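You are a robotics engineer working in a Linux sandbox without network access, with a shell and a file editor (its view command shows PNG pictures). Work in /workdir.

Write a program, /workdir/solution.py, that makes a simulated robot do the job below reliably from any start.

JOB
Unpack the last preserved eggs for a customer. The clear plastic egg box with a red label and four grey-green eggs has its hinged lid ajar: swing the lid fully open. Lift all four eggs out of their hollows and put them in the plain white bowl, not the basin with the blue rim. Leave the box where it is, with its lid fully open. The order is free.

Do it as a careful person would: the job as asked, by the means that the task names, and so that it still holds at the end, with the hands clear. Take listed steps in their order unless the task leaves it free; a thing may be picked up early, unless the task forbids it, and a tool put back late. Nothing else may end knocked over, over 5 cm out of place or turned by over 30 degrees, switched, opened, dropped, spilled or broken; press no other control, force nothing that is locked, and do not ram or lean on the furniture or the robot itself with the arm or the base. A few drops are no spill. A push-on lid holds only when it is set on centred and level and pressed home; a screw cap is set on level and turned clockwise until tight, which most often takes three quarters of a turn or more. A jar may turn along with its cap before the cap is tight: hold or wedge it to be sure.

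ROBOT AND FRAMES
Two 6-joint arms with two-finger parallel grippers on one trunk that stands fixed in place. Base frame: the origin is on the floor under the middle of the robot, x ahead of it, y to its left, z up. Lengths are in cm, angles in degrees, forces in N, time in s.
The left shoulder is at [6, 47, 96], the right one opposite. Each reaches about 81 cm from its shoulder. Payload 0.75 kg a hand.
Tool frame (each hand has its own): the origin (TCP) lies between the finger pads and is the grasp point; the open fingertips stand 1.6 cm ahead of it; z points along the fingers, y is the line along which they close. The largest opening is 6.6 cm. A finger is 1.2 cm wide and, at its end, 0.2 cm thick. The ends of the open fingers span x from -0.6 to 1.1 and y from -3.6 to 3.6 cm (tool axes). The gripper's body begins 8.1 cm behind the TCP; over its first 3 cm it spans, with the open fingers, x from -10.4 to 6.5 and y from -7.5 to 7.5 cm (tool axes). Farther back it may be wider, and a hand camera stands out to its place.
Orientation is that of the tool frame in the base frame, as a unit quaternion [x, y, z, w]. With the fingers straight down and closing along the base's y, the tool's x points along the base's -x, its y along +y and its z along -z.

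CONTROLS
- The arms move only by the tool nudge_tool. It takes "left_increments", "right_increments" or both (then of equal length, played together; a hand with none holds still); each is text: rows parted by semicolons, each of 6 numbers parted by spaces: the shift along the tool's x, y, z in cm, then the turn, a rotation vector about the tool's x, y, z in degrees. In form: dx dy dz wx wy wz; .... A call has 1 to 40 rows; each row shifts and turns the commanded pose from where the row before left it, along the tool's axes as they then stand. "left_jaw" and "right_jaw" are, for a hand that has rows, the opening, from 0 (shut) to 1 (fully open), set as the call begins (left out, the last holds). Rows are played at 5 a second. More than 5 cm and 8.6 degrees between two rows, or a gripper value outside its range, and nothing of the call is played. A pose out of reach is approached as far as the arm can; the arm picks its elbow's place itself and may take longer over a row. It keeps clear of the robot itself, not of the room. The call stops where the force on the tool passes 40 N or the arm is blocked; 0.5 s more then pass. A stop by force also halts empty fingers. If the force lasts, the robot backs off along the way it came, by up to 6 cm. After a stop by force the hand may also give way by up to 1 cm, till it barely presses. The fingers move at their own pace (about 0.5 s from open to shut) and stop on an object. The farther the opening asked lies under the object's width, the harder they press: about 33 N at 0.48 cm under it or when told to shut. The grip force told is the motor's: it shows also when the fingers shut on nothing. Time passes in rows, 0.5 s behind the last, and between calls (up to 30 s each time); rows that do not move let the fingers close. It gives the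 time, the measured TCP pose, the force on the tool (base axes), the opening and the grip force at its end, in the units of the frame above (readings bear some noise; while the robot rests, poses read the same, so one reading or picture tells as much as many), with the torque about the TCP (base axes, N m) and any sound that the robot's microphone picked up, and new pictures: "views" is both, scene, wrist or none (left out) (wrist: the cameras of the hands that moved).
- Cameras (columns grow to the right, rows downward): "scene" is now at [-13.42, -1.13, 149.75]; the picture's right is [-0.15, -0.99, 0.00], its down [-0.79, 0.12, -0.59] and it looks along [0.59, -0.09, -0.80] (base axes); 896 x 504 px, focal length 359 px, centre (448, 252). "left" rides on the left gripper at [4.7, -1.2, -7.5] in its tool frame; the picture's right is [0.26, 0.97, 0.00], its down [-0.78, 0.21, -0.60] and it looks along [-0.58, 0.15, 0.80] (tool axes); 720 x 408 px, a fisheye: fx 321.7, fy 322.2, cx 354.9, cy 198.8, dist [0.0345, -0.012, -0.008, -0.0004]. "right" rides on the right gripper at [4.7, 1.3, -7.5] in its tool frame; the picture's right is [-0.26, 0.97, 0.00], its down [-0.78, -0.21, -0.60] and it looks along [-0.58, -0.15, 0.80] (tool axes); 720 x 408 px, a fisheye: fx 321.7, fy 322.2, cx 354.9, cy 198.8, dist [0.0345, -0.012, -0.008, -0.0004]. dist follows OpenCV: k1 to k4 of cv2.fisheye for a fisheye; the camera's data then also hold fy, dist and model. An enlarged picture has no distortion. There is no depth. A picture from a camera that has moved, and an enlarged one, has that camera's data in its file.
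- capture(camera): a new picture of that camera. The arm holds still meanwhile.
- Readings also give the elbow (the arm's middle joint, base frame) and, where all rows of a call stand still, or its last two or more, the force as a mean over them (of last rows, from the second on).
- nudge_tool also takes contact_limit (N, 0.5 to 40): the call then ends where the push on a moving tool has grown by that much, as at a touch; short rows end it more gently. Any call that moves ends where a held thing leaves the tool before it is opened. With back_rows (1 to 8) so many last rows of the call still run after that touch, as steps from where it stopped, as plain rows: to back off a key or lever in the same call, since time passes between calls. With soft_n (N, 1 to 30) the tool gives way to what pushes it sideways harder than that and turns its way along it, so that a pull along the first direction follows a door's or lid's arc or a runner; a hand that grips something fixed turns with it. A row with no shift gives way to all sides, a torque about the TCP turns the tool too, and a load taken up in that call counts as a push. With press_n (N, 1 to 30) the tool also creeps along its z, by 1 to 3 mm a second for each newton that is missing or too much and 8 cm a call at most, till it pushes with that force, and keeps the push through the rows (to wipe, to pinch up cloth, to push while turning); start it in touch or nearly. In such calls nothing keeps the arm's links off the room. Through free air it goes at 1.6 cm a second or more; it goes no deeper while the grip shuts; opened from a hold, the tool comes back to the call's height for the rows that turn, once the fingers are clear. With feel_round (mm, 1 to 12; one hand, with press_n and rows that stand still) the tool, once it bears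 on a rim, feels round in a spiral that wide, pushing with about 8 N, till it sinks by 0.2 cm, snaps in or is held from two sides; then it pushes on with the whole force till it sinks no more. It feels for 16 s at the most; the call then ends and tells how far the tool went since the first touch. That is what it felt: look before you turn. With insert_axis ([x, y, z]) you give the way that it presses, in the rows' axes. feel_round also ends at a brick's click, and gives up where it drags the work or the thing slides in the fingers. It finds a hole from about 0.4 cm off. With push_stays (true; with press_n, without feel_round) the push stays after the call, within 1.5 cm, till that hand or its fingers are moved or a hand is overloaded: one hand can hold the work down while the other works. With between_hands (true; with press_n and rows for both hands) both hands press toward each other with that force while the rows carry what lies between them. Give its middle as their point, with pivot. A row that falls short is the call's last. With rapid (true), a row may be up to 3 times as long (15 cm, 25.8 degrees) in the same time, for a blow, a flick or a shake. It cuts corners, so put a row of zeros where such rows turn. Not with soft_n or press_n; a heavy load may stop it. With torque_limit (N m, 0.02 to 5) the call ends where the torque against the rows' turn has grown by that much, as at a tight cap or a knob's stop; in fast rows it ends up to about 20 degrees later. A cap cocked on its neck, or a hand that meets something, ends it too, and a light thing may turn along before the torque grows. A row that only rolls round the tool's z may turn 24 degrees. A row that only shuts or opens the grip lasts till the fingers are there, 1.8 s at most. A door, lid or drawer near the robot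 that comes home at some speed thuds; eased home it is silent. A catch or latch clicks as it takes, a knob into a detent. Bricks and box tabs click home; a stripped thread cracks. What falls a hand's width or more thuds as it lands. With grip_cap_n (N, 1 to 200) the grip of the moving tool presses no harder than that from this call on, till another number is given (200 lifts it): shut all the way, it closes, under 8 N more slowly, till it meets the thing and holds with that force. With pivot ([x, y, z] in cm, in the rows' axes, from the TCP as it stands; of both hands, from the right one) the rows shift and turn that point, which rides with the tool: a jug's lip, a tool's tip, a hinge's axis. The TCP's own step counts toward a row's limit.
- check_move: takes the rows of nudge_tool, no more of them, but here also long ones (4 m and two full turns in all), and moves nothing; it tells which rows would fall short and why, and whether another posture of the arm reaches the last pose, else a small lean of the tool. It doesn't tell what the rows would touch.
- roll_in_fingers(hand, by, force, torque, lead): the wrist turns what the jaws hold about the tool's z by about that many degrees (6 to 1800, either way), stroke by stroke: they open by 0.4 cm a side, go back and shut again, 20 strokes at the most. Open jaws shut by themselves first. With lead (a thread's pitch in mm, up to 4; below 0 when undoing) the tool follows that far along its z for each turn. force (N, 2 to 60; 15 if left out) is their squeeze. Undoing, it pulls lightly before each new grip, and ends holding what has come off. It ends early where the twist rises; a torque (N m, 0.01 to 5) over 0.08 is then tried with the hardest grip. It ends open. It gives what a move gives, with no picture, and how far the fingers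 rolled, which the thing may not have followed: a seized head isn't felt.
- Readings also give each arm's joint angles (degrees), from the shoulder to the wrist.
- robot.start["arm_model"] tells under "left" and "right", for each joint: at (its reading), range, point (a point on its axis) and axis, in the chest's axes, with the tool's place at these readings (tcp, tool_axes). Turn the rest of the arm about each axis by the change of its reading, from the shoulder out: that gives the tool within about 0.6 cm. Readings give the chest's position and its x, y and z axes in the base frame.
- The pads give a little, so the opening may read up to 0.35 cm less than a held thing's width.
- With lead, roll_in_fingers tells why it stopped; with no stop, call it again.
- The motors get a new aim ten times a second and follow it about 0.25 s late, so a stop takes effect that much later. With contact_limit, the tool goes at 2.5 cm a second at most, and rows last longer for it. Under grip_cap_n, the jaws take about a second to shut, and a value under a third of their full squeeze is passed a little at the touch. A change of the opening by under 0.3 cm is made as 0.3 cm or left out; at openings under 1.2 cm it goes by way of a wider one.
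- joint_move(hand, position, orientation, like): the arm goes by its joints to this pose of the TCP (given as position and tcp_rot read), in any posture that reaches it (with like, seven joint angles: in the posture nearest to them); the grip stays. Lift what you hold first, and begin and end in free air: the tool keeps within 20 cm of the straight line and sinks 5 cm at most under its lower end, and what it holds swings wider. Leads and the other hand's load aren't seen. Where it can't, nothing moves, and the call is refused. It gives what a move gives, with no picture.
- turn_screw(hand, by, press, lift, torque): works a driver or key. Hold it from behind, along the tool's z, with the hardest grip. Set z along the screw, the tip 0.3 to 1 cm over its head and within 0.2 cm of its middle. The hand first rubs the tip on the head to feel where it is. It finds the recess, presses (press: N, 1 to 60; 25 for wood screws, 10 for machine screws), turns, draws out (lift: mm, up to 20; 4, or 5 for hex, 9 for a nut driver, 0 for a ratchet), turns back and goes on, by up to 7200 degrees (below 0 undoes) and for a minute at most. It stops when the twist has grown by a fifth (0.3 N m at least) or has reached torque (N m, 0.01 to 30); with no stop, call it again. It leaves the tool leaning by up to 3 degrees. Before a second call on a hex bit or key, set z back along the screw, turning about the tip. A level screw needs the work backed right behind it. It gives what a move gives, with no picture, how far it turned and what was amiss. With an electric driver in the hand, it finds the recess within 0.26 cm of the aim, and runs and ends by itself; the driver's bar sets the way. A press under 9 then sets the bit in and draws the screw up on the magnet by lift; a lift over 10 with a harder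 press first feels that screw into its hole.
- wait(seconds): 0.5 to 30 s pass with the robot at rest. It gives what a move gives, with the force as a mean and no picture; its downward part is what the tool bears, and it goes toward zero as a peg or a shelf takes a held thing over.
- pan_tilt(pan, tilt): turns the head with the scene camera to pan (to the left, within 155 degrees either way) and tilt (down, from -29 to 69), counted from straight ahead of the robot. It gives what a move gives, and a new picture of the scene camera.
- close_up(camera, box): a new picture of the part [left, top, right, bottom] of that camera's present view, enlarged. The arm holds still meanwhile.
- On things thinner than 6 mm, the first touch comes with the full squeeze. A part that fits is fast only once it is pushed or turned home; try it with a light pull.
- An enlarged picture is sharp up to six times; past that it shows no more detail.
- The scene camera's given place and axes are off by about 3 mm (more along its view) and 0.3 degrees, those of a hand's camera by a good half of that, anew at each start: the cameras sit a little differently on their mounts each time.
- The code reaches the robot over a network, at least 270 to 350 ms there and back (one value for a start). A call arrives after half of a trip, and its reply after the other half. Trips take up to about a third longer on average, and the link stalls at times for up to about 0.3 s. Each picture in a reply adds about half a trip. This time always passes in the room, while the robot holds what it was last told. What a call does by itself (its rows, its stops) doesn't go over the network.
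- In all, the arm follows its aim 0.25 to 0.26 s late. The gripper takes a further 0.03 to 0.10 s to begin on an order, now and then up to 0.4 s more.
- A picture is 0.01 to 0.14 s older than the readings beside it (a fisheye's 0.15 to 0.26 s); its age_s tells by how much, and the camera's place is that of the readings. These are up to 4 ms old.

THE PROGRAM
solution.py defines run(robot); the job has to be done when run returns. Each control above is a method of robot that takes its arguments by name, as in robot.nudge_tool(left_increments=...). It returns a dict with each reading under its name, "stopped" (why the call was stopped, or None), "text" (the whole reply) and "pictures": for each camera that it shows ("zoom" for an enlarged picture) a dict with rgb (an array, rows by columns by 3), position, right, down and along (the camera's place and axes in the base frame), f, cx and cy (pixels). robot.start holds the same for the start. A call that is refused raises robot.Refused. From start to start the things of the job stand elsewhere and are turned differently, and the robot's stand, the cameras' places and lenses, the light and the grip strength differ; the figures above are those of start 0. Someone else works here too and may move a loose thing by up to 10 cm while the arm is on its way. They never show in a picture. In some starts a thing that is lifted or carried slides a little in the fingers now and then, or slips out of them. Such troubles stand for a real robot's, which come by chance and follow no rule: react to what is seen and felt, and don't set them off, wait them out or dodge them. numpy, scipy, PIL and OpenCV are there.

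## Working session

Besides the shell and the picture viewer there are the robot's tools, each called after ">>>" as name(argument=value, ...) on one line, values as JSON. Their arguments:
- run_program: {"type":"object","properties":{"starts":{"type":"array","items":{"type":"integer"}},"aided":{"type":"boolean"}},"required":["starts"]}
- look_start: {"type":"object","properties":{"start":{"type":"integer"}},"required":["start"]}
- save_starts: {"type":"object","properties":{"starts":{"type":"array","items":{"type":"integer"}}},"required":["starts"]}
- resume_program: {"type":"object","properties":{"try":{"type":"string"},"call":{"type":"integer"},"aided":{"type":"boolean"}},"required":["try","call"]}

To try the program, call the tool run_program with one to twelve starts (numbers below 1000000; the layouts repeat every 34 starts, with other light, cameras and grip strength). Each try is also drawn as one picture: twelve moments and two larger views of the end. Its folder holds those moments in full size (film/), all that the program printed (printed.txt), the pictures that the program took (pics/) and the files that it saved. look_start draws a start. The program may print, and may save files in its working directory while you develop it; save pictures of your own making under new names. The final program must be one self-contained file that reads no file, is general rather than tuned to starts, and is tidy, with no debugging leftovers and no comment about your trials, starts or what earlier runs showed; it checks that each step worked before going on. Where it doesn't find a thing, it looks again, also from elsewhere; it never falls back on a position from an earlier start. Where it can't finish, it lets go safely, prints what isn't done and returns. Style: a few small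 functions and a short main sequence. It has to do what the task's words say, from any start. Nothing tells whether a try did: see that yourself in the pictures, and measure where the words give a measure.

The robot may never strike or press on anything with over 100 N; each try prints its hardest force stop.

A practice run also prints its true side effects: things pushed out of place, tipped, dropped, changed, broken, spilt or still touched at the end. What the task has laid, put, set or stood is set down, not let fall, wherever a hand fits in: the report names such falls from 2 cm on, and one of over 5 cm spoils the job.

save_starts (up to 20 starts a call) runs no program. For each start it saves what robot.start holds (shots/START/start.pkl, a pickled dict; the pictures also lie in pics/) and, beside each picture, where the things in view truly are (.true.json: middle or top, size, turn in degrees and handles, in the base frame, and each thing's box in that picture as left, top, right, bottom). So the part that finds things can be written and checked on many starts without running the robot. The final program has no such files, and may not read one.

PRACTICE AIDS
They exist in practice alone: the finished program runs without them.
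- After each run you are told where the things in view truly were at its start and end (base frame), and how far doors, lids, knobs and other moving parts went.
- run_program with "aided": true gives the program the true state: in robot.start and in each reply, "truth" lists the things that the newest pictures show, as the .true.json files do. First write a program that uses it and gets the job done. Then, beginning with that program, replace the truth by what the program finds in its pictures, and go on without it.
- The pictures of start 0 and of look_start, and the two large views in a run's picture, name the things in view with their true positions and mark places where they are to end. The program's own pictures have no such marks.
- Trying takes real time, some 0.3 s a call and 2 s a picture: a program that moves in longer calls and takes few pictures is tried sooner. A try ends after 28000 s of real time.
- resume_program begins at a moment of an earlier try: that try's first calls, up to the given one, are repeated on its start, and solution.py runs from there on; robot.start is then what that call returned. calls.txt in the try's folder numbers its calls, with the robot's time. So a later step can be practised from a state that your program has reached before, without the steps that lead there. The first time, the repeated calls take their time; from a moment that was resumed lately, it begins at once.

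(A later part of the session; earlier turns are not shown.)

View /workdir/v/m0.jpg

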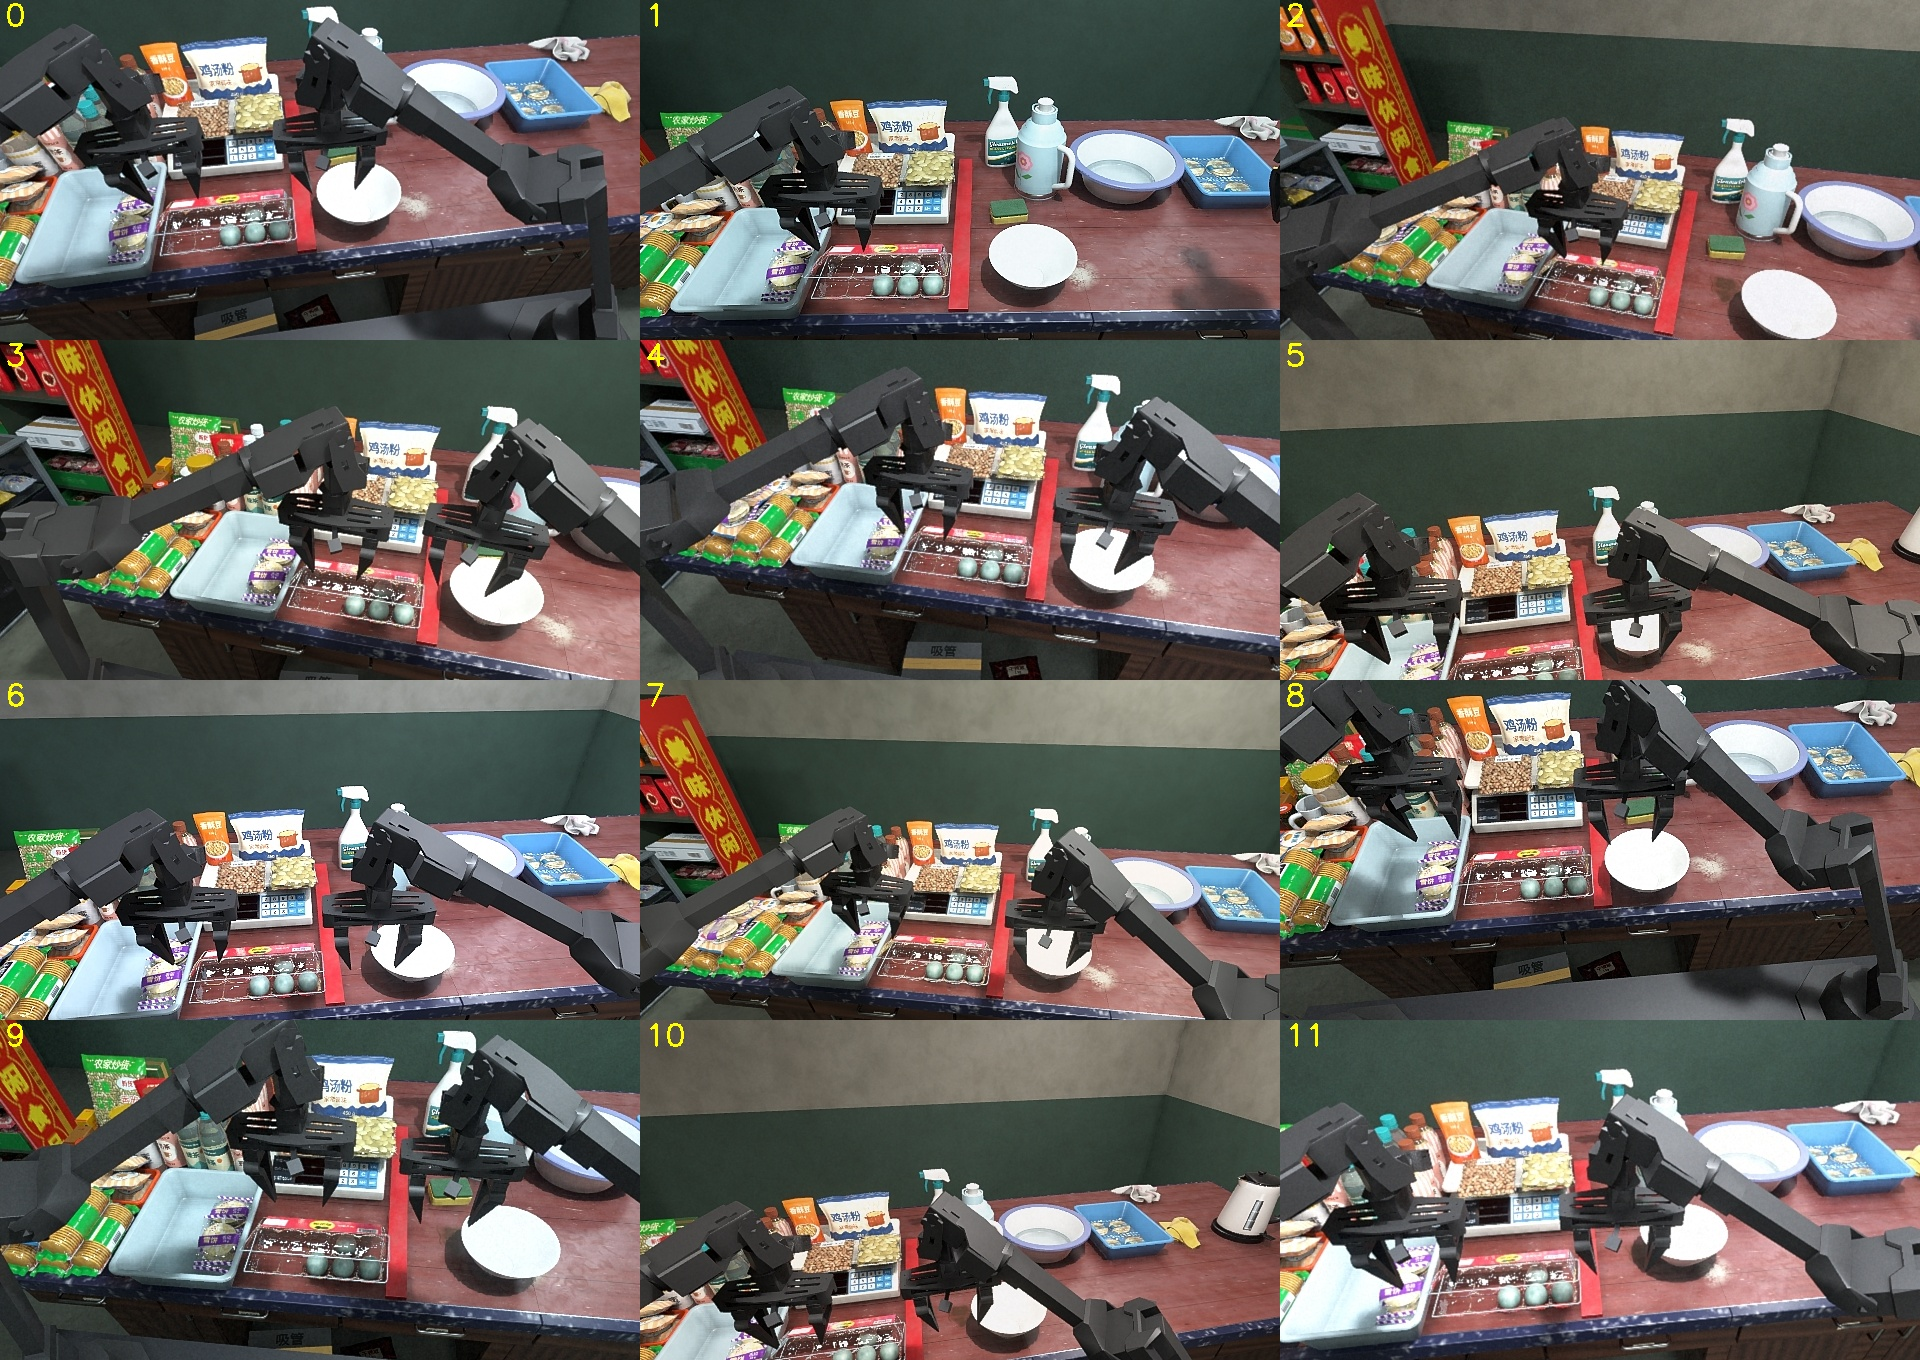

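View /workdir/v/m1.jpg

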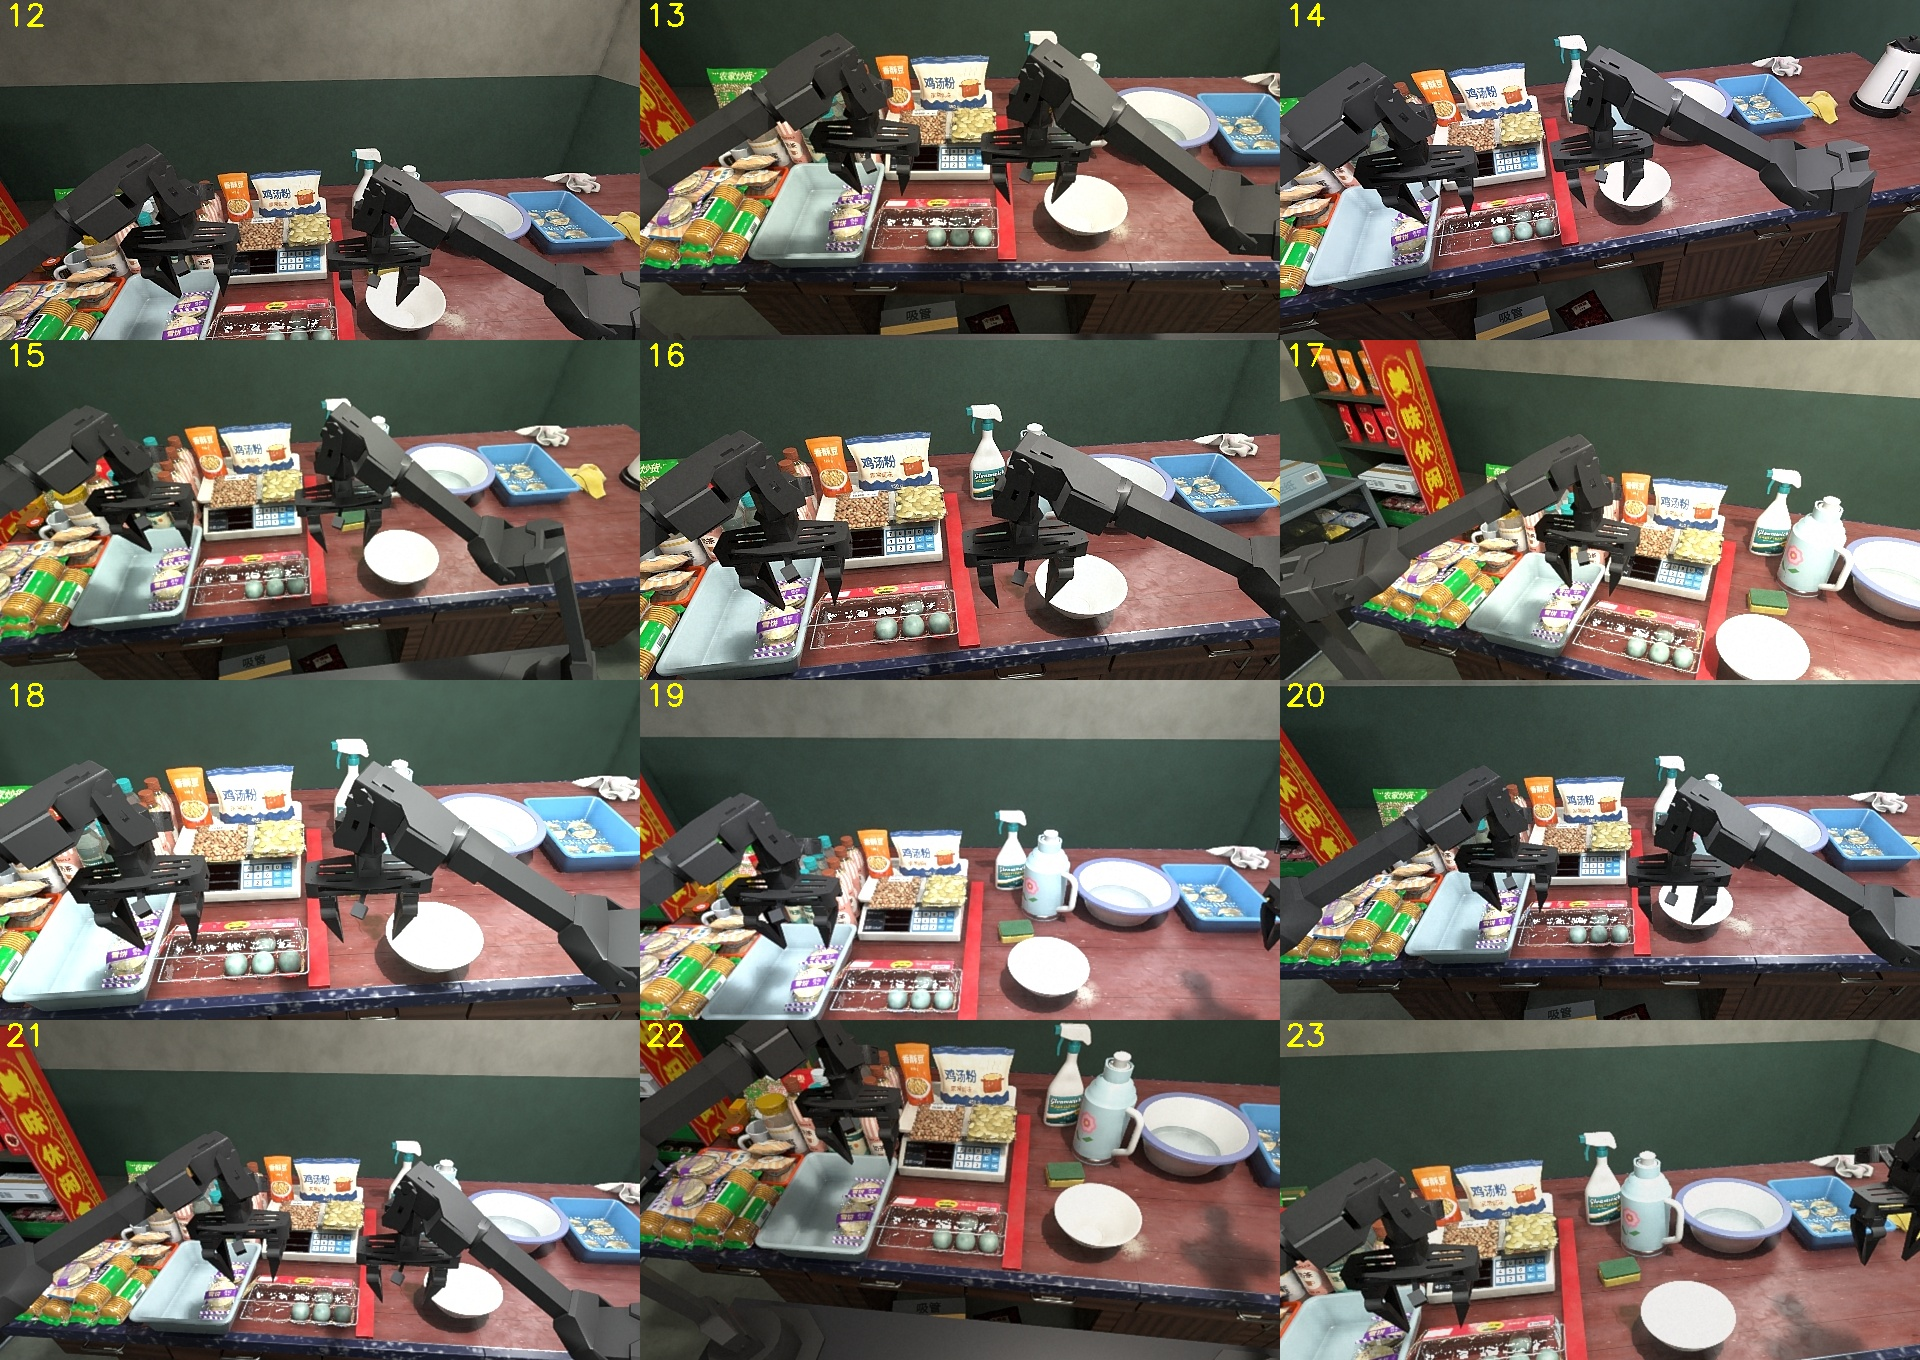

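```bash
cd /workdir; cat > kin.py <<'E'
import pickle,numpy as np,json
from scipy.spatial.transform import Rotation as Rot
d=pickle.load(open('shots/0/start.pkl','rb'))
AM=d['arm_model']
def fk(side,q,links=False):
    m=AM[side]; R=np.eye(3); t=np.zeros(3); pts=[]
    for i in range(7):
        a=np.array(m['axis'][i]); p=np.array(m['point'][i])
        pts.append(R@p+t+[0,0,96])
        if not a.any(): continue
        Ri=Rot.from_rotvec(a/np.linalg.norm(a)*np.radians(q[i]-m['at'][i])).as_matrix()
        t=t+R@(p-Ri@p); R=R@Ri
    out=R@m['tcp']+t+[0,0,96], R@np.array(m['tool_axes']).T
    return (*out,pts) if links else out
if __name__=='__main__':
    np.set_printoptions(precision=2,suppress=True)
    for side in ('left','right'):
        p,R,pts=fk(side,[0,0,0,90,0,0,0],True); print(p,'\n',R,'\n',np.array(pts))
    for s in range(34):
        T=json.load(open(f'shots/{s}/pics/000_scene.true.json'))['things']
        e=np.array([t['centre'][:2] for t in T if 'preserved' in t['name']]); b=np.array([t['centre'][:2] for t in T if 'bowl' in t['name']][0])
        L=np.array([6,47]);Rr=np.array([6,-47])
        print(s,'L eggs',np.sort(np.linalg.norm(e-L,axis=1)).round(0),'L bowl',np.linalg.norm(b-L).round(0),'| R eggs',np.sort(np.linalg.norm(e-Rr,axis=1)).round(0),'R bowl',np.linalg.norm(b-Rr).round(0))
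E
python3 kin.py
```

```text
[ 61.92  46.99 126.01] 
 [[ 0.  0.  1.]
 [-0.  1. -0.]
 [-1. -0.  0.]] 
 [[  6.    47.    91.2 ]
 [  6.    47.    96.  ]
 [  6.    47.    96.  ]
 [ 11.96  47.   126.  ]
 [ 31.96  47.   126.01]
 [ 41.95  47.   126.  ]
 [ 52.42  46.99 126.01]]
[ 61.93 -47.   125.99] 
 [[ 0.  0.  1.]
 [ 0.  1. -0.]
 [-1.  0.  0.]] 
 [[  6.   -47.    91.19]
 [  6.   -47.    96.  ]
 [  6.   -47.    96.  ]
 [ 11.95 -47.   126.  ]
 [ 31.95 -46.99 126.  ]
 [ 41.95 -47.   125.99]
 [ 52.43 -47.   125.99]]
0 L eggs [46. 50. 54. 54.] L bowl 71.0 | R eggs [63. 68. 71. 73.] R bowl 52.0
1 L eggs [43. 46. 50. 51.] L bowl 69.0 | R eggs [68. 72. 75. 77.] R bowl 53.0
2 L eggs [43. 46. 50. 51.] L bowl 76.0 | R eggs [68. 72. 75. 77.] R bowl 47.0
3 L eggs [49. 53. 57. 58.] L bowl 76.0 | R eggs [59. 64. 67. 68.] R bowl 51.0
4 L eggs [50. 53. 57. 58.] L bowl 75.0 | R eggs [66. 71. 74. 75.] R bowl 54.0
5 L eggs [53. 57. 61. 61.] L bowl 80.0 | R eggs [62. 67. 70. 71.] R bowl 57.0
6 L eggs [53. 57. 61. 61.] L bowl 82.0 | R eggs [62. 67. 70. 71.] R bowl 49.0
7 L eggs [47. 50. 54. 55.] L bowl 72.0 | R eggs [70. 75. 78. 79.] R bowl 59.0
8 L eggs [46. 50. 54. 54.] L bowl 68.0 | R eggs [63. 68. 71. 73.] R bowl 51.0
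9 L eggs [46. 50. 54. 55.] L bowl 81.0 | R eggs [57. 61. 64. 66.] R bowl 41.0
10 L eggs [47. 50. 54. 55.] L bowl 79.0 | R eggs [70. 75. 78. 79.] R bowl 52.0
11 L eggs [50. 53. 57. 58.] L bowl 84.0 | R eggs [66. 71. 74. 75.] R bowl 56.0
12 L eggs [49. 53. 57. 58.] L bowl 77.0 | R eggs [59. 64. 67. 68.] R bowl 49.0
13 L eggs [49. 53. 57. 58.] L bowl 81.0 | R eggs [59. 64. 67. 68.] R bowl 47.0
14 L eggs [50. 53. 57. 58.] L bowl 80.0 | R eggs [66. 71. 74. 75.] R bowl 53.0
15 L eggs [46. 50. 54. 54.] L bowl 78.0 | R eggs [63. 68. 71. 73.] R bowl 45.0
16 L eggs [53. 57. 61. 61.] L bowl 87.0 | R eggs [62. 67. 70. 71.] R bowl 46.0
17 L eggs [46. 50. 54. 54.] L bowl 68.0 | R eggs [63. 68. 71. 73.] R bowl 53.0
18 L eggs [50. 53. 57. 58.] L bowl 80.0 | R eggs [66. 71. 74. 75.] R bowl 46.0
19 L eggs [43. 46. 50. 51.] L bowl 73.0 | R eggs [68. 72. 75. 77.] R bowl 53.0
20 L eggs [53. 57. 61. 61.] L bowl 80.0 | R eggs [62. 67. 70. 71.] R bowl 54.0
21 L eggs [50. 53. 57. 58.] L bowl 84.0 | R eggs [66. 71. 74. 75.] R bowl 51.0
22 L eggs [42. 46. 50. 51.] L bowl 74.0 | R eggs [61. 66. 68. 70.] R bowl 46.0
23 L eggs [46. 50. 54. 54.] L bowl 79.0 | R eggs [63. 68. 71. 73.] R bowl 45.0
24 L eggs [53. 57. 61. 61.] L bowl 92.0 | R eggs [62. 67. 70. 71.] R bowl 47.0
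25 L eggs [49. 53. 57. 58.] L bowl 88.0 | R eggs [59. 64. 67. 68.] R bowl 42.0
26 L eggs [46. 50. 54. 54.] L bowl 68.0 | R eggs [63. 68. 71. 73.] R bowl 52.0
27 L eggs [46. 50. 54. 54.] L bowl 78.0 | R eggs [63. 68. 71. 73.] R bowl 51.0
28 L eggs [39. 43. 47. 47.] L bowl 71.0 | R eggs [65. 70. 73. 75.] R bowl 49.0
29 L eggs [49. 53. 57. 58.] L bowl 79.0 | R eggs [59. 64. 67. 68.] R bowl 45.0
30 L eggs [46. 50. 54. 54.] L bowl 84.0 | R eggs [63. 68. 71. 73.] R bowl 49.0
31 L eggs [43. 46. 50. 51.] L bowl 77.0 | R eggs [68. 72. 75. 77.] R bowl 47.0
32 L eggs [50. 53. 57. 58.] L bowl 75.0 | R eggs [66. 71. 74. 75.] R bowl 54.0
33 L eggs [46. 50. 54. 54.] L bowl 82.0 | R eggs [63. 68. 71. 73.] R bowl 50.0
```

```bash
cd /workdir; cat > lib0.py <<'E'
import numpy as np, cv2, pickle
from scipy.spatial.transform import Rotation as Rot
np.set_printoptions(precision=2,suppress=True,linewidth=160)
DOWN=np.array([[-1.,0,0],[0,1,0],[0,0,-1]])
def rot(axis,deg): return Rot.from_rotvec(np.array(axis,float)/np.linalg.norm(axis)*np.radians(deg)).as_matrix()
def rv(R): return np.degrees(Rot.from_matrix(R).as_rotvec())
class Bot:
    def __init__(s,robot):
        s.r=robot; s.last=robot.start; s.log=[]
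        s.cmd={h:s.pose(h) for h in ('left','right')}
    def pose(s,h): return np.array(s.last[h+'_position']),Rot.from_quat(s.last[h+'_tcp_rot']).as_matrix()
    def rows(s,start,way,step=3.,turn=6.):
        p,R=start; out=[]
        for q,S in way:
            q=np.array(q,float); w=Rot.from_matrix(R.T@S).as_rotvec()
            n=int(max(1,np.ceil(np.linalg.norm(q-p)/step),np.ceil(np.degrees(np.linalg.norm(w))/turn)))
            for i in range(n):
                Ri=R@Rot.from_rotvec(w*i/n).as_matrix()
                out.append(np.r_[Ri.T@(q-p)/n,np.degrees(w)/n])
            p,R=q,S
        return out
    def txt(s,rows): return '; '.join(' '.join('%.4f'%v for v in r) for r in rows)
    def note(s,res,tag=''):
        s.last=res
        s.log.append((tag,{k:v for k,v in res.items() if k not in('pictures',)},{h:s.cmd[h] for h in s.cmd}))
        return res
    def go(s,h,way,jaw=None,step=3.,turn=6.,hold=0,tag='',**kw):
        if isinstance(way,tuple): way=[way]
        rows=s.rows(s.cmd[h],way,step,turn)+[np.zeros(6)]*hold
        for i in range(0,len(rows),40):
            a={h+'_increments':s.txt(rows[i:i+40])}
            if jaw is not None: a[h+'_jaw']=jaw
            res=s.r.nudge_tool(**a,**kw)
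            if res['stopped']: break
        s.cmd[h]=(np.array(way[-1][0],float),way[-1][1])
        s.note(res,tag)
        p,R=s.pose(h)
        print(tag,h,'t',res['time_s'],'cmd',s.cmd[h][0],'err',p-s.cmd[h][0],'rerr',rv(R@s.cmd[h][1].T),'F',res[h+'_contact_force'],'w',res[h+'_width'],res[h+'_grasp_force'],'q',res[h+'_joint angles'],res['stopped'] or '', res.get('sound',''))
        if res['stopped']: s.cmd[h]=(p,R)
        return res
    def dump(s): pickle.dump(s.log,open('log.pkl','wb'))
def project(pic,P):
    P=np.atleast_2d(P)-pic['position']; c=np.stack([P@pic['right'],P@pic['down'],P@pic['along']],-1)
    if pic.get('model')=='fisheye':
        r=np.hypot(c[:,0],c[:,1]); th=np.arctan2(r,c[:,2]); k=pic['dist']
        d=th*(1+k[0]*th**2+k[1]*th**4+k[2]*th**6+k[3]*th**8)/np.maximum(r,1e-9)
        return np.c_[pic['f']*c[:,0]*d+pic['cx'],pic['fy']*c[:,1]*d+pic['cy']]
    return np.c_[pic['f']*c[:,0]/c[:,2]+pic['cx'],pic['f']*c[:,1]/c[:,2]+pic['cy']]
def thing(res,name): return [t for t in (res['truth']['things'] if isinstance(res['truth'],dict) else res['truth']) if t['name']==name]
E
cat > e1.py <<'E'
def run(robot):
    b=Bot(robot)
    print(robot.start['truth'] if 0 else type(robot.start['truth']))
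    box=np.array(thing(robot.start,'large egg box')[0]['centre'])
    b.go('left',b.cmd['left'],hold=2); b.go('left',b.cmd['left'],hold=2)
    r=b.go('right',([30,-40,112],DOWN)); print(r['text']); print([k for k in r])
    b.go('right',b.cmd['right'],hold=2);b.go('right',b.cmd['right'],hold=2);b.go('right',b.cmd['right'],hold=2)
    b.go('left',([30,42,115],DOWN))
    r=robot.pan_tilt(pan=5,tilt=48); pic=r['pictures']['scene']
    u,v=project(pic,box+[0,0,2])[0]
    r=robot.close_up(camera='scene',box=[int(u-85),int(v-48),int(u+85),int(v+48)]); print(r['text']); print({k:(v if k!='rgb' else v.shape) for k,v in r['pictures']['zoom'].items()})
    b.go('left',(box+[-12,0,16],DOWN),views='wrist')
    b.go('left',(box+[-12,-4,9],DOWN),views='both')
    b.go('left',(box+[-13,-4,8],rot([0,1,0],-30)@DOWN),views='both')
    r=robot.close_up(camera='left',box=[160,30,560,260]); print({k:(v if k!='rgb' else v.shape) for k,v in r['pictures']['zoom'].items()})
    b.go('left',(box+[-12,0,18],DOWN))
    b.go('left',([30,42,115],DOWN))
    Rr=rot([0,0,1],80)@rot([0,1,0],-30)@DOWN
    b.go('right',[([36,-15,112],DOWN),(box+[0,-19,15],Rr)],views='both')
    r=robot.close_up(camera='right',box=[200,60,520,300])
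    b.dump()
E
cat lib0.py e1.py > solution.py
```

```text
(no output)
```

>>> run_program(starts=[25], aided=true)

```text
start 25: the program ran to its end; ended at 36 s after 17 calls; force stops 0; side effects: none; picture: runs/003_start25/film.png
truly, at the start (base frame, cm): large egg box lid middle [44.8, 11.9, 92.2], turned to 23.6 degrees (shut 0.0, open 170.0); large preserved egg middle [40.6, 11.9, 87.5], turned -91.0 degrees; noodle bowl middle [45.4, -32.0, 89.2], turned -123.0 degrees; large preserved egg middle [40.7, 6.5, 87.5], turned 90.0 degrees; large preserved egg middle [40.7, 1.1, 87.5], turned -90.0 degrees; large preserved egg middle [46.4, 6.5, 87.5], turned 90.0 degrees; large egg box middle [43.5, 11.9, 86.4], turned -90.0 degrees; sweet rice cracker pack middle [43.6, 33.1, 89.2], turned -88.0 degrees; sweet rice cracker pack middle [43.4, 33.3, 86.7], turned -92.0 degrees; sweet rice cracker pack middle [52.4, 33.6, 88.4], turned -86.0 degrees; white tray middle [46.6, 38.5, 88.7], turned -89.0 degrees; sweet rice cracker pack middle [53.4, 33.6, 86.2], turned -89.0 degrees; one key middle [64.6, 11.4, 89.6], slid to -0.0 (shut 0.0, open 0.2); two key middle [64.6, 9.1, 89.6], slid to -0.0 (shut 0.0, open 0.2); three key middle [64.6, 6.7, 89.6], slid to -0.0 (shut 0.0, open 0.2); add key middle [64.6, 4.4, 89.6], slid to -0.0 (shut 0.0, open 0.2)
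truly, at the end (base frame, cm): large egg box lid middle [44.8, 11.9, 92.2], turned to 23.6 degrees (shut 0.0, open 170.0); large preserved egg middle [40.6, 11.9, 87.5], turned -91.0 degrees; noodle bowl middle [45.4, -32.0, 89.2], turned -123.0 degrees; large preserved egg middle [40.7, 6.5, 87.5], turned 90.0 degrees; large preserved egg middle [40.7, 1.1, 87.5], turned -90.0 degrees; large preserved egg middle [46.4, 6.5, 87.5], turned 90.0 degrees; large egg box middle [43.5, 11.9, 86.4], turned -90.0 degrees; reset key middle [64.6, 2.0, 89.6], slid to -0.0 (shut 0.0, open 0.2); add key middle [64.6, 4.4, 89.6], slid to -0.0 (shut 0.0, open 0.2); tare key middle [66.6, 2.0, 90.4], slid to -0.0 (shut 0.0, open 0.2); three key middle [64.6, 6.7, 89.6], slid to -0.0 (shut 0.0, open 0.2); clear key middle [66.6, 4.4, 90.4], slid to -0.0 (shut 0.0, open 0.2); power key middle [68.5, 2.0, 91.2], slid to -0.0 (shut 0.0, open 0.2); six key middle [66.6, 6.7, 90.4], slid to -0.0 (shut 0.0, open 0.2); two key middle [64.6, 9.1, 89.6], slid to -0.0 (shut 0.0, open 0.2); sponge middle [67.0, -17.0, 86.6]
truly, parts that move: large egg box lid turns from 0 (shut) to 170 (open) degrees: 23.6 at the start, 23.6 to 23.6 on the way, 23.6 at the end; one key slides from 0 (shut) to 2 (open) mm: -0 at the start, -0 to -0 on the way, -0 at the end; two key slides from 0 (shut) to 2 (open) mm: -0 at the start, -0 to -0 on the way, -0 at the end; three key slides from 0 (shut) to 2 (open) mm: -0 at the start, -0 to -0 on the way, -0 at the end; add key slides from 0 (shut) to 2 (open) mm: -0 at the start, -0 to -0 on the way, -0 at the end; reset key slides from 0 (shut) to 2 (open) mm: -0 at the start, -0 to -0 on the way, -0 at the end; tare key slides from 0 (shut) to 2 (open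) mm: -0 at the start, -0 to -0 on the way, -0 at the end; clear key slides from 0 (shut) to 2 (open) mm: -0 at the start, -0 to -0 on the way, -0 at the end
_contact_force', 'left_wrist_torque', 'left_width', 'left_grasp_force', 'left_joint angles', 'left_elbow', 'right_position', 'right_tcp_rot', 'right_contact_force', 'right_wrist_torque', 'right_width', 'right_grasp_force', 'right_joint angles', 'right_elbow', "right joints allow a turn about the tool's z of", 'chest position', 'chest axes', 'head pan, tilt', 'truth', 'pictures']
 right t 7.3 cmd [ 30. -40. 112.] err [ 0.29 -0.09 -0.33] rerr [ 0.34  0.8  -0.11] F [11.9, 4.7, 8.0] w 6.6 0.1 q [15.4, -18.7, 0.0, 98.6, 0.6, 100.9, 15.6]  
 right t 8.8 cmd [ 30. -40. 112.] err [ 0.27 -0.1  -0.35] rerr [ 0.34  0.8  -0.11] F [10.4, 4.2, 7.0] w 6.6 0.1 q [15.4, -18.8, 0.0, 98.6, 0.6, 100.9, 15.6]  
 right t 10.3 cmd [ 30. -40. 112.] err [ 0.26 -0.11 -0.36] rerr [ 0.34  0.92 -0.11] F [9.6, 3.5, 6.5] w 6.6 0.0 q [15.4, -18.8, 0.0, 98.7, 0.6, 100.9, 15.5]  
 left t 13.4 cmd [ 30.  42. 115.] err [ 0.46  0.   -0.41] rerr [-0.34  0.69 -0.11] F [12.2, -3.0, 6.5] w 6.6 0.1 q [11.2, -18.1, 0.0, 92.3, 0.4, 106.5, 11.1]  
5.25 times; it has an f, cx and cy of its own
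{'position': array([-12.86,   0.69, 150.48]), 'right': array([ 0.09, -1.  ,  0.  ]), 'down': array([-0.74, -0.07, -0.67]), 'along': array([ 0.67,  0.06, -0.74]), 'f': 2038.7, 'cx': 600.2, 'cy': 278.2, 'age_s': 0.102, 'rgb': (504, 896, 3)}
 left t 18.9 cmd [ 31.5  11.9 102.4] err [-0.1   0.58  0.3 ] rerr [-0.23  0.11  0.  ] F [-8.6, 12.7, -4.4] w 6.6 0.1 q [53.6, 13.6, 0.0, 78.5, 0.2, 87.8, 53.6]  
 left t 20.6 cmd [31.5  7.9 95.4] err [0.19 0.27 0.39] rerr [-0.11  0.11  0.11] F [-9.1, 15.1, -2.2] w 6.6 0.1 q [56.5, 22.7, 0.0, 78.0, 0.2, 79.2, 56.4]  
 left t 22.8 cmd [30.5  7.9 94.4] err [ 0.15  0.01 -1.13] rerr [1.36 1.04 0.25] F [6.2, -17.0, -3.0] w 6.6 0.0 q [69.3, 17.7, 0.0, 95.9, -31.9, 60.8, 83.7]  
{'position': array([22.79,  6.56, 97.5 ]), 'right': array([-0.22,  0.97, -0.1 ]), 'down': array([0.38, 0.18, 0.9 ]), 'along': array([ 0.9 ,  0.16, -0.41]), 'f': 456.2, 'cx': 347.6, 'cy': 462.5, 'age_s': 0.23, 'rgb': (720, 720, 3)}
 left t 25.6 cmd [ 31.5  11.9 104.4] err [-0.2   0.04 -0.44] rerr [ 0.34 -0.23 -0.34] F [-5.6, 8.8, -5.8] w 6.6 0.0 q [54.3, 14.6, 0.0, 74.7, -0.3, 90.9, 54.0]  
 left t 28.7 cmd [ 30.  42. 115.] err [ 0.2  -0.17 -0.86] rerr [-0.46  1.26 -0.11] F [1.9, -1.8, -7.5] w 6.6 0.0 q [11.5, -18.4, 0.0, 93.3, 0.7, 106.2, 11.6]  
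 right t 34.4 cmd [ 43.5  -7.1 101.4] err [-0.09 -0.13  0.3 ] rerr [-0.2   0.34  0.01] F [-16.4, -12.4, -5.3] w 6.6 0.0 q [40.0, 22.1, 0.0, 72.7, 21.2, 63.4, -45.8]
```

```bash
cd /workdir; ls runs/003_start25 runs/003_start25/pics runs/003_start25/film; head -c 2500 runs/003_start25/printed.txt; cat runs/003_start25/calls.txt | cut -c1-150
```

```text
runs/003_start25:
calls.txt
film
film.png
log.pkl
pics
printed.txt
solution.py

runs/003_start25/film:
00_0s.png
01_6s.png
02_6s.png
03_13s.png
04_15s.png
05_21s.png
06_21s.png
07_23s.png
08_29s.png
09_34s.png
10_34s.png
11_36s.png

runs/003_start25/pics:
000_left.json
000_left.png
000_right.json
000_right.png
000_scene.json
000_scene.png
010_scene.json
010_scene.png
011_zoom.json
011_zoom.png
012_left.json
012_left.png
013_left.json
013_left.png
013_scene.json
013_scene.png
014_left.json
014_left.png
014_scene.json
014_scene.png
015_zoom.json
015_zoom.png
019_right.json
019_right.png
019_scene.json
019_scene.png
020_zoom.json
020_zoom.png
<class 'list'>
 left t 1.3 cmd [ 26.93  10.99 112.18] err [ 0.01 -0.03 -0.01] rerr [0. 0. 0.] F [3.1, -4.6, 3.3] w 6.6 0.1 q [59.9, 14.1, 0.0, 59.4, 0.0, 107.0, 59.8]  
 left t 2.8 cmd [ 26.93  10.99 112.18] err [ 0.01 -0.03 -0.02] rerr [0. 0. 0.] F [2.5, -3.4, 4.0] w 6.6 0.0 q [59.9, 14.1, 0.0, 59.5, 0.0, 107.0, 59.8]  
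 right t 5.7 cmd [ 30. -40. 112.] err [ 0.34  0.05 -0.32] rerr [0.34 0.8  0.  ] F [12.0, 4.4, 9.9] w 6.6 0.0 q [15.7, -18.6, 0.0, 98.4, 0.6, 100.9, 15.8]  
time_s: 5.7
left_position: [26.94, 10.96, 112.15]
left_tcp_rot: [0.0, 1.0, 0.004, -0.002]
left_contact_force: [1.8, -4.1, 3.2]
left_wrist_torque: [0.18, 0.14, -0.04]
left_width: 6.6
left_grasp_force: 0.1
left_joint angles: [59.9, 14.1, 0.0, 59.5, 0.0, 107.0, 59.8]
left_elbow: [12.6, 35.69, 123.62]
right_position: [30.34, -39.95, 111.68]
right_tcp_rot: [0.0, 1.0, 0.003, -0.007]
right_contact_force: [12.0, 4.4, 9.9]
right_wrist_torque: [-0.14, 0.22, -0.06]
right_width: 6.6
right_grasp_force: 0.0
right_joint angles: [15.7, -18.6, 0.0, 98.4, 0.6, 100.9, 15.8]
right_elbow: [2.2, -48.09, 126.29]
right joints allow a turn about the tool's z of: [160.0, -190.0]
chest position: [-0.01, 0.0, 95.98]
chest axes: [[1.0, 0.0, 0.0], [0.0, 1.0, 0.0], [0.0, 0.0, 1.0]]
head pan, tilt: [-13.6, 40.7]
['stopped', 'text', 'time_s', 'left_position', 'left_tcp_rot', 'left_contact_force', 'left_wrist_torque', 'left_width', 'left_grasp_force', 'left_joint angles', 'left_elbow', 'right_position', 'right_tcp_rot', 'right_contact_force', 'right_wrist_torque', 'right_width', 'right_grasp_force', 'right_joint angles', 'right_elbow', "right joints allow a turn about the tool's z of", 'chest position', 'chest axes', 'head pan, tilt', 'truth', 'pictures']
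 right t 7.3 cmd [ 30. -40. 112.] err [ 0.29 -0.09 -0.33] rerr [ 0.34  0.8  -0.11] F [11.9, 4.7, 8.0] w 6.6 0.1 q [15.4, -18.7, 0.0, 98.6, 0.6, 100.9, 15.6]  
 right t 8.8 cmd [ 30. -40. 112.] err [ 0.27 -0.1  -0.35] rerr [ 0.34  0.8  -0.11] F [10.4, 4.2, 7.0] w 6.6 0.1 q [15.4, -18.8, 0.0, 98.6, 0.6, 100.9, 15.6]  
 right t 10.3 cmd [ 30. -40. 112.] err [ 0.26 -0.11 -0.36] rerr [ 0.34  0.92 -0.11] F [9.6, 3.5, 6.5] w 6.6 0.0 q [15.4, -18.8, 0.0, 98.7, 0.6, 100.9, 15.5]  
 left t 13.4 cmd [ 30.  42. 115.] err [ 0.46  0.   -0.41] rerr [-0.34  0.69 -0.11] F [12.2, -3.0, 6.5] w 6.6 0.1 q [11.2, -18.1, 0.0, 92.3, 0.4, 106.5, 11.1]  
5.25 times; it has an f, cx and cy of its own
{'position': array([-12.86,   0.69, 150.48]), 'right': array([ 0.09, -1.  ,  0.  ]), 'down': arr1 1.3 s nudge_tool
2 2.8 s nudge_tool
3 5.7 s nudge_tool
4 7.3 s nudge_tool
5 8.8 s nudge_tool
6 10.3 s nudge_tool
7 13.4 s nudge_tool
8 15.0 s pan_tilt
9 15.6 s close_up
10 18.9 s nudge_tool
11 20.6 s nudge_tool
12 22.8 s nudge_tool
13 23.6 s close_up
14 25.6 s nudge_tool
15 28.7 s nudge_tool
16 34.4 s nudge_tool
17 35.2 s close_up
```

View /workdir/runs/003_start25/pics/011_zoom.png

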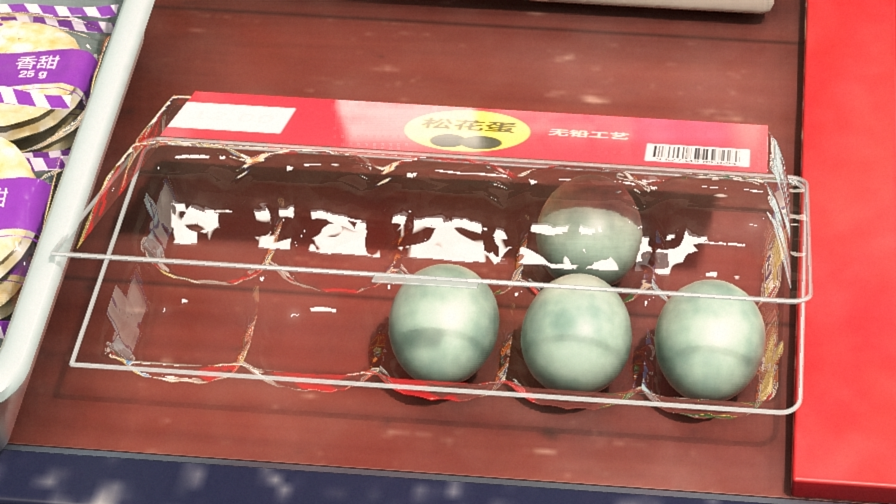

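```bash
cd /workdir; cat > m.py <<'E'
import cv2,numpy as np,sys
# m.py out cols width files...
out,cols,w=sys.argv[1],int(sys.argv[2]),int(sys.argv[3]); ims=[]
for f in sys.argv[4:]:
    crop=None
    if '@' in f: f,c=f.split('@'); crop=[int(x) for x in c.split(',')]
    im=cv2.imread(f)
    if crop: im=im[crop[1]:crop[3],crop[0]:crop[2]]
    im=cv2.resize(im,(w,int(im.shape[0]*w/im.shape[1])),interpolation=cv2.INTER_AREA if w<im.shape[1] else cv2.INTER_CUBIC)
    cv2.putText(im,'/'.join(f.split('/')[-3:]).replace('/pics','').replace('.png','').replace('start','s'),(3,14),0,.45,(0,255,255),1); ims.append(im)
h=max(i.shape[0] for i in ims); ims=[cv2.copyMakeBorder(i,0,h-i.shape[0],0,0,0) for i in ims]
while len(ims)%cols: ims.append(np.zeros_like(ims[0]))
cv2.imwrite(out,np.vstack([np.hstack(ims[i:i+cols]) for i in range(0,len(ims),cols)]),[1,90])
E
P=runs/003_start25/pics; python3 m.py v/a.jpg 2 720 $P/012_left.png $P/013_left.png $P/014_left.png $P/019_right.png;  python3 m.py v/b.jpg 2 720 $P/015_zoom.png $P/020_zoom.png
```

```text
(no output)
```

View /workdir/v/a.jpg

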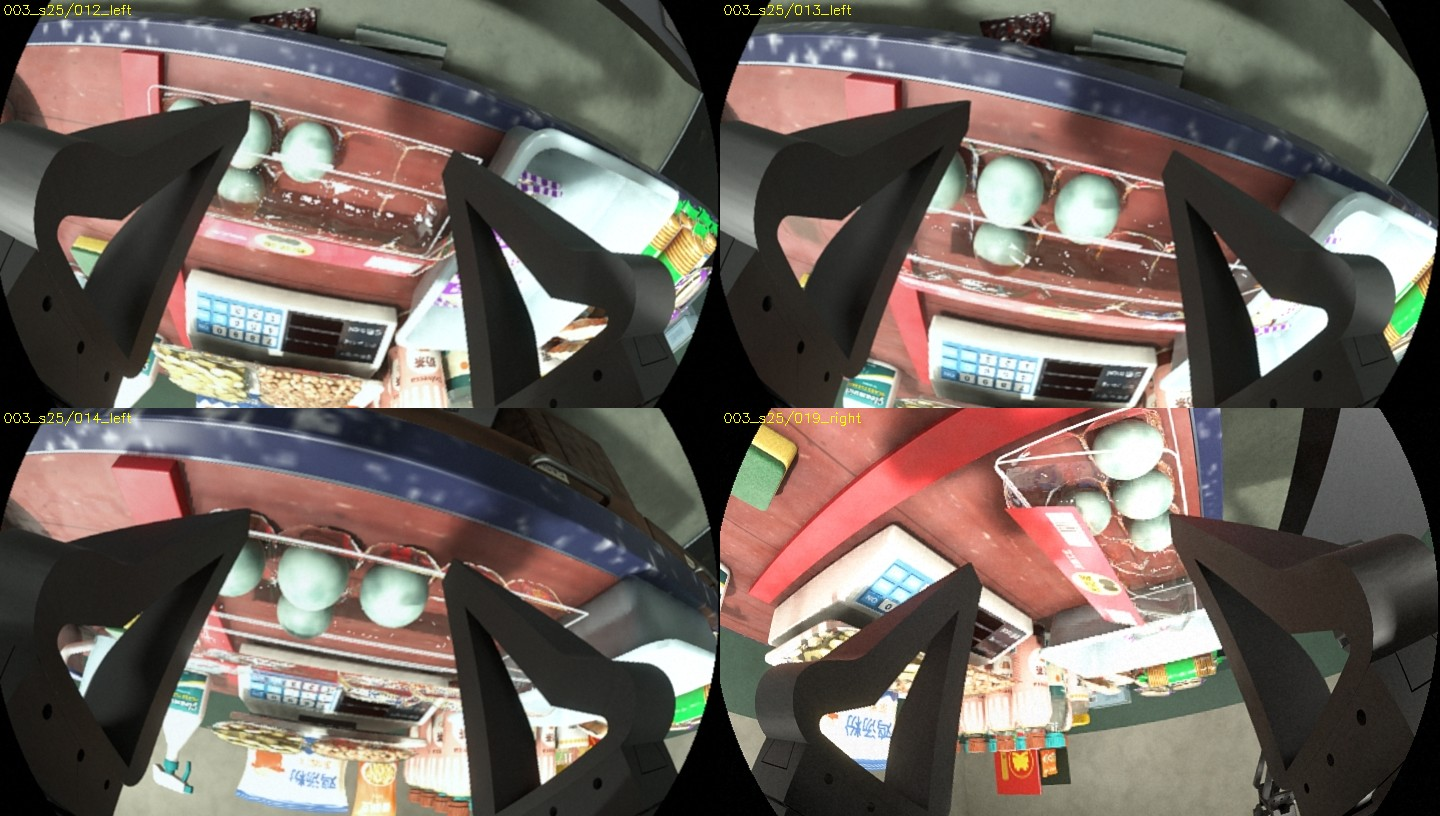

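View /workdir/v/b.jpg

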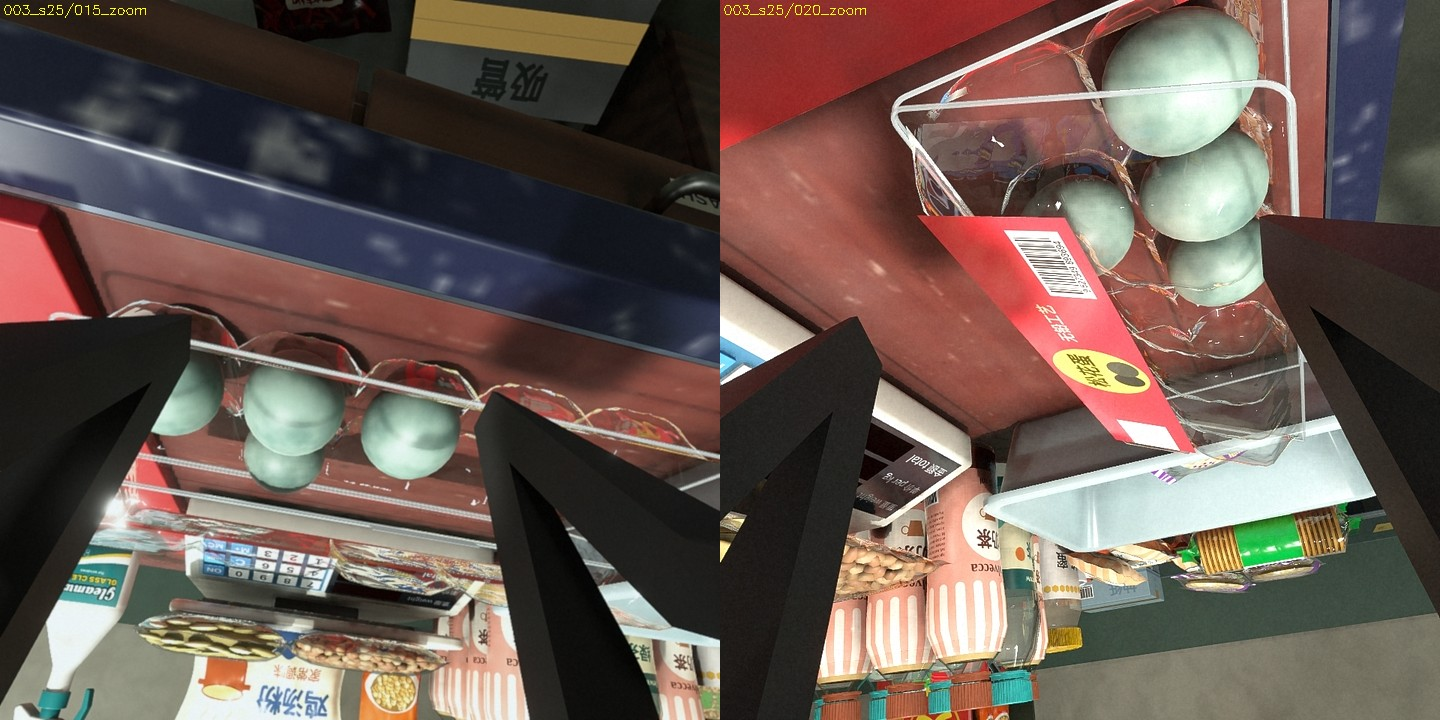

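```bash
cd /workdir; cat > e2.py <<'E'
def zoom(b,P,half):
    pic=b.scene; u,v=project(pic,P)[0]
    return b.r.close_up(camera='scene',box=[int(u-half*16/9),int(v-half),int(u+half*16/9),int(v+half)])
def state(r):
    l=thing(r,'large egg box lid'); x=thing(r,'large egg box')
    print('    lid',[t['now'] for t in l],'box',[(t['centre'],t['yaw'],t['tilt']) for t in x])
def run(robot):
    b=Bot(robot)
    box=np.array(thing(robot.start,'large egg box')[0]['centre'])
    piv=np.array(thing(robot.start,'large egg box lid')[0]['pivot'])
    b.go('right',([30,-40,112],DOWN))
    b.scene=robot.pan_tilt(pan=5,tilt=45)['pictures']['scene']
    T=rot([0,1,0],-45)@DOWN
    P=np.array([35,10,112.])
    # tool z square to the line of sight
    A=rot([0,1,0],40)@DOWN
    b.go('left',(P,DOWN)); zoom(b,P+[0,0,7],70)
    b.go('left',(P,rot([0,0,1],-90)@DOWN)); zoom(b,P+[0,0,7],70)
    b.go('left',(P,rot([0,0,1],-90)@DOWN),jaw=0,hold=3); zoom(b,P+[0,0,7],70)
    b.go('left',(P,DOWN),views='wrist'); zoom(b,P+[0,0,7],70)
    def pose(th,r,t,back=0):
        R=rot([0,1,0],-t)@DOWN; th=np.radians(th)
        tip=piv+[-r*np.cos(th),5,r*np.sin(th)]
        return tip-(1.6+back)*R[:,2],R
    b.go('left',[pose(14,10.5,60,12),pose(14,10.5,60,5)],views='both')
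    state(b.go('left',pose(14,10.5,60),step=1.5,views='both')); zoom(b,box+[0,0,5],55)
    for th,t in [(25,60),(35,60),(50,55),(65,50),(80,45),(95,35),(110,25),(125,15)]:
        state(b.go('left',pose(th,10.5,t),step=1,turn=4,views='scene'))
        if th in(50,95,125): zoom(b,box+[3,0,8],60)
    p,R=b.cmd['left']
    state(b.go('left',(p+[-8,0,8],R),views='both'))
    b.dump()
E
cat lib0.py e2.py > solution.py
```

```text
(no output)
```

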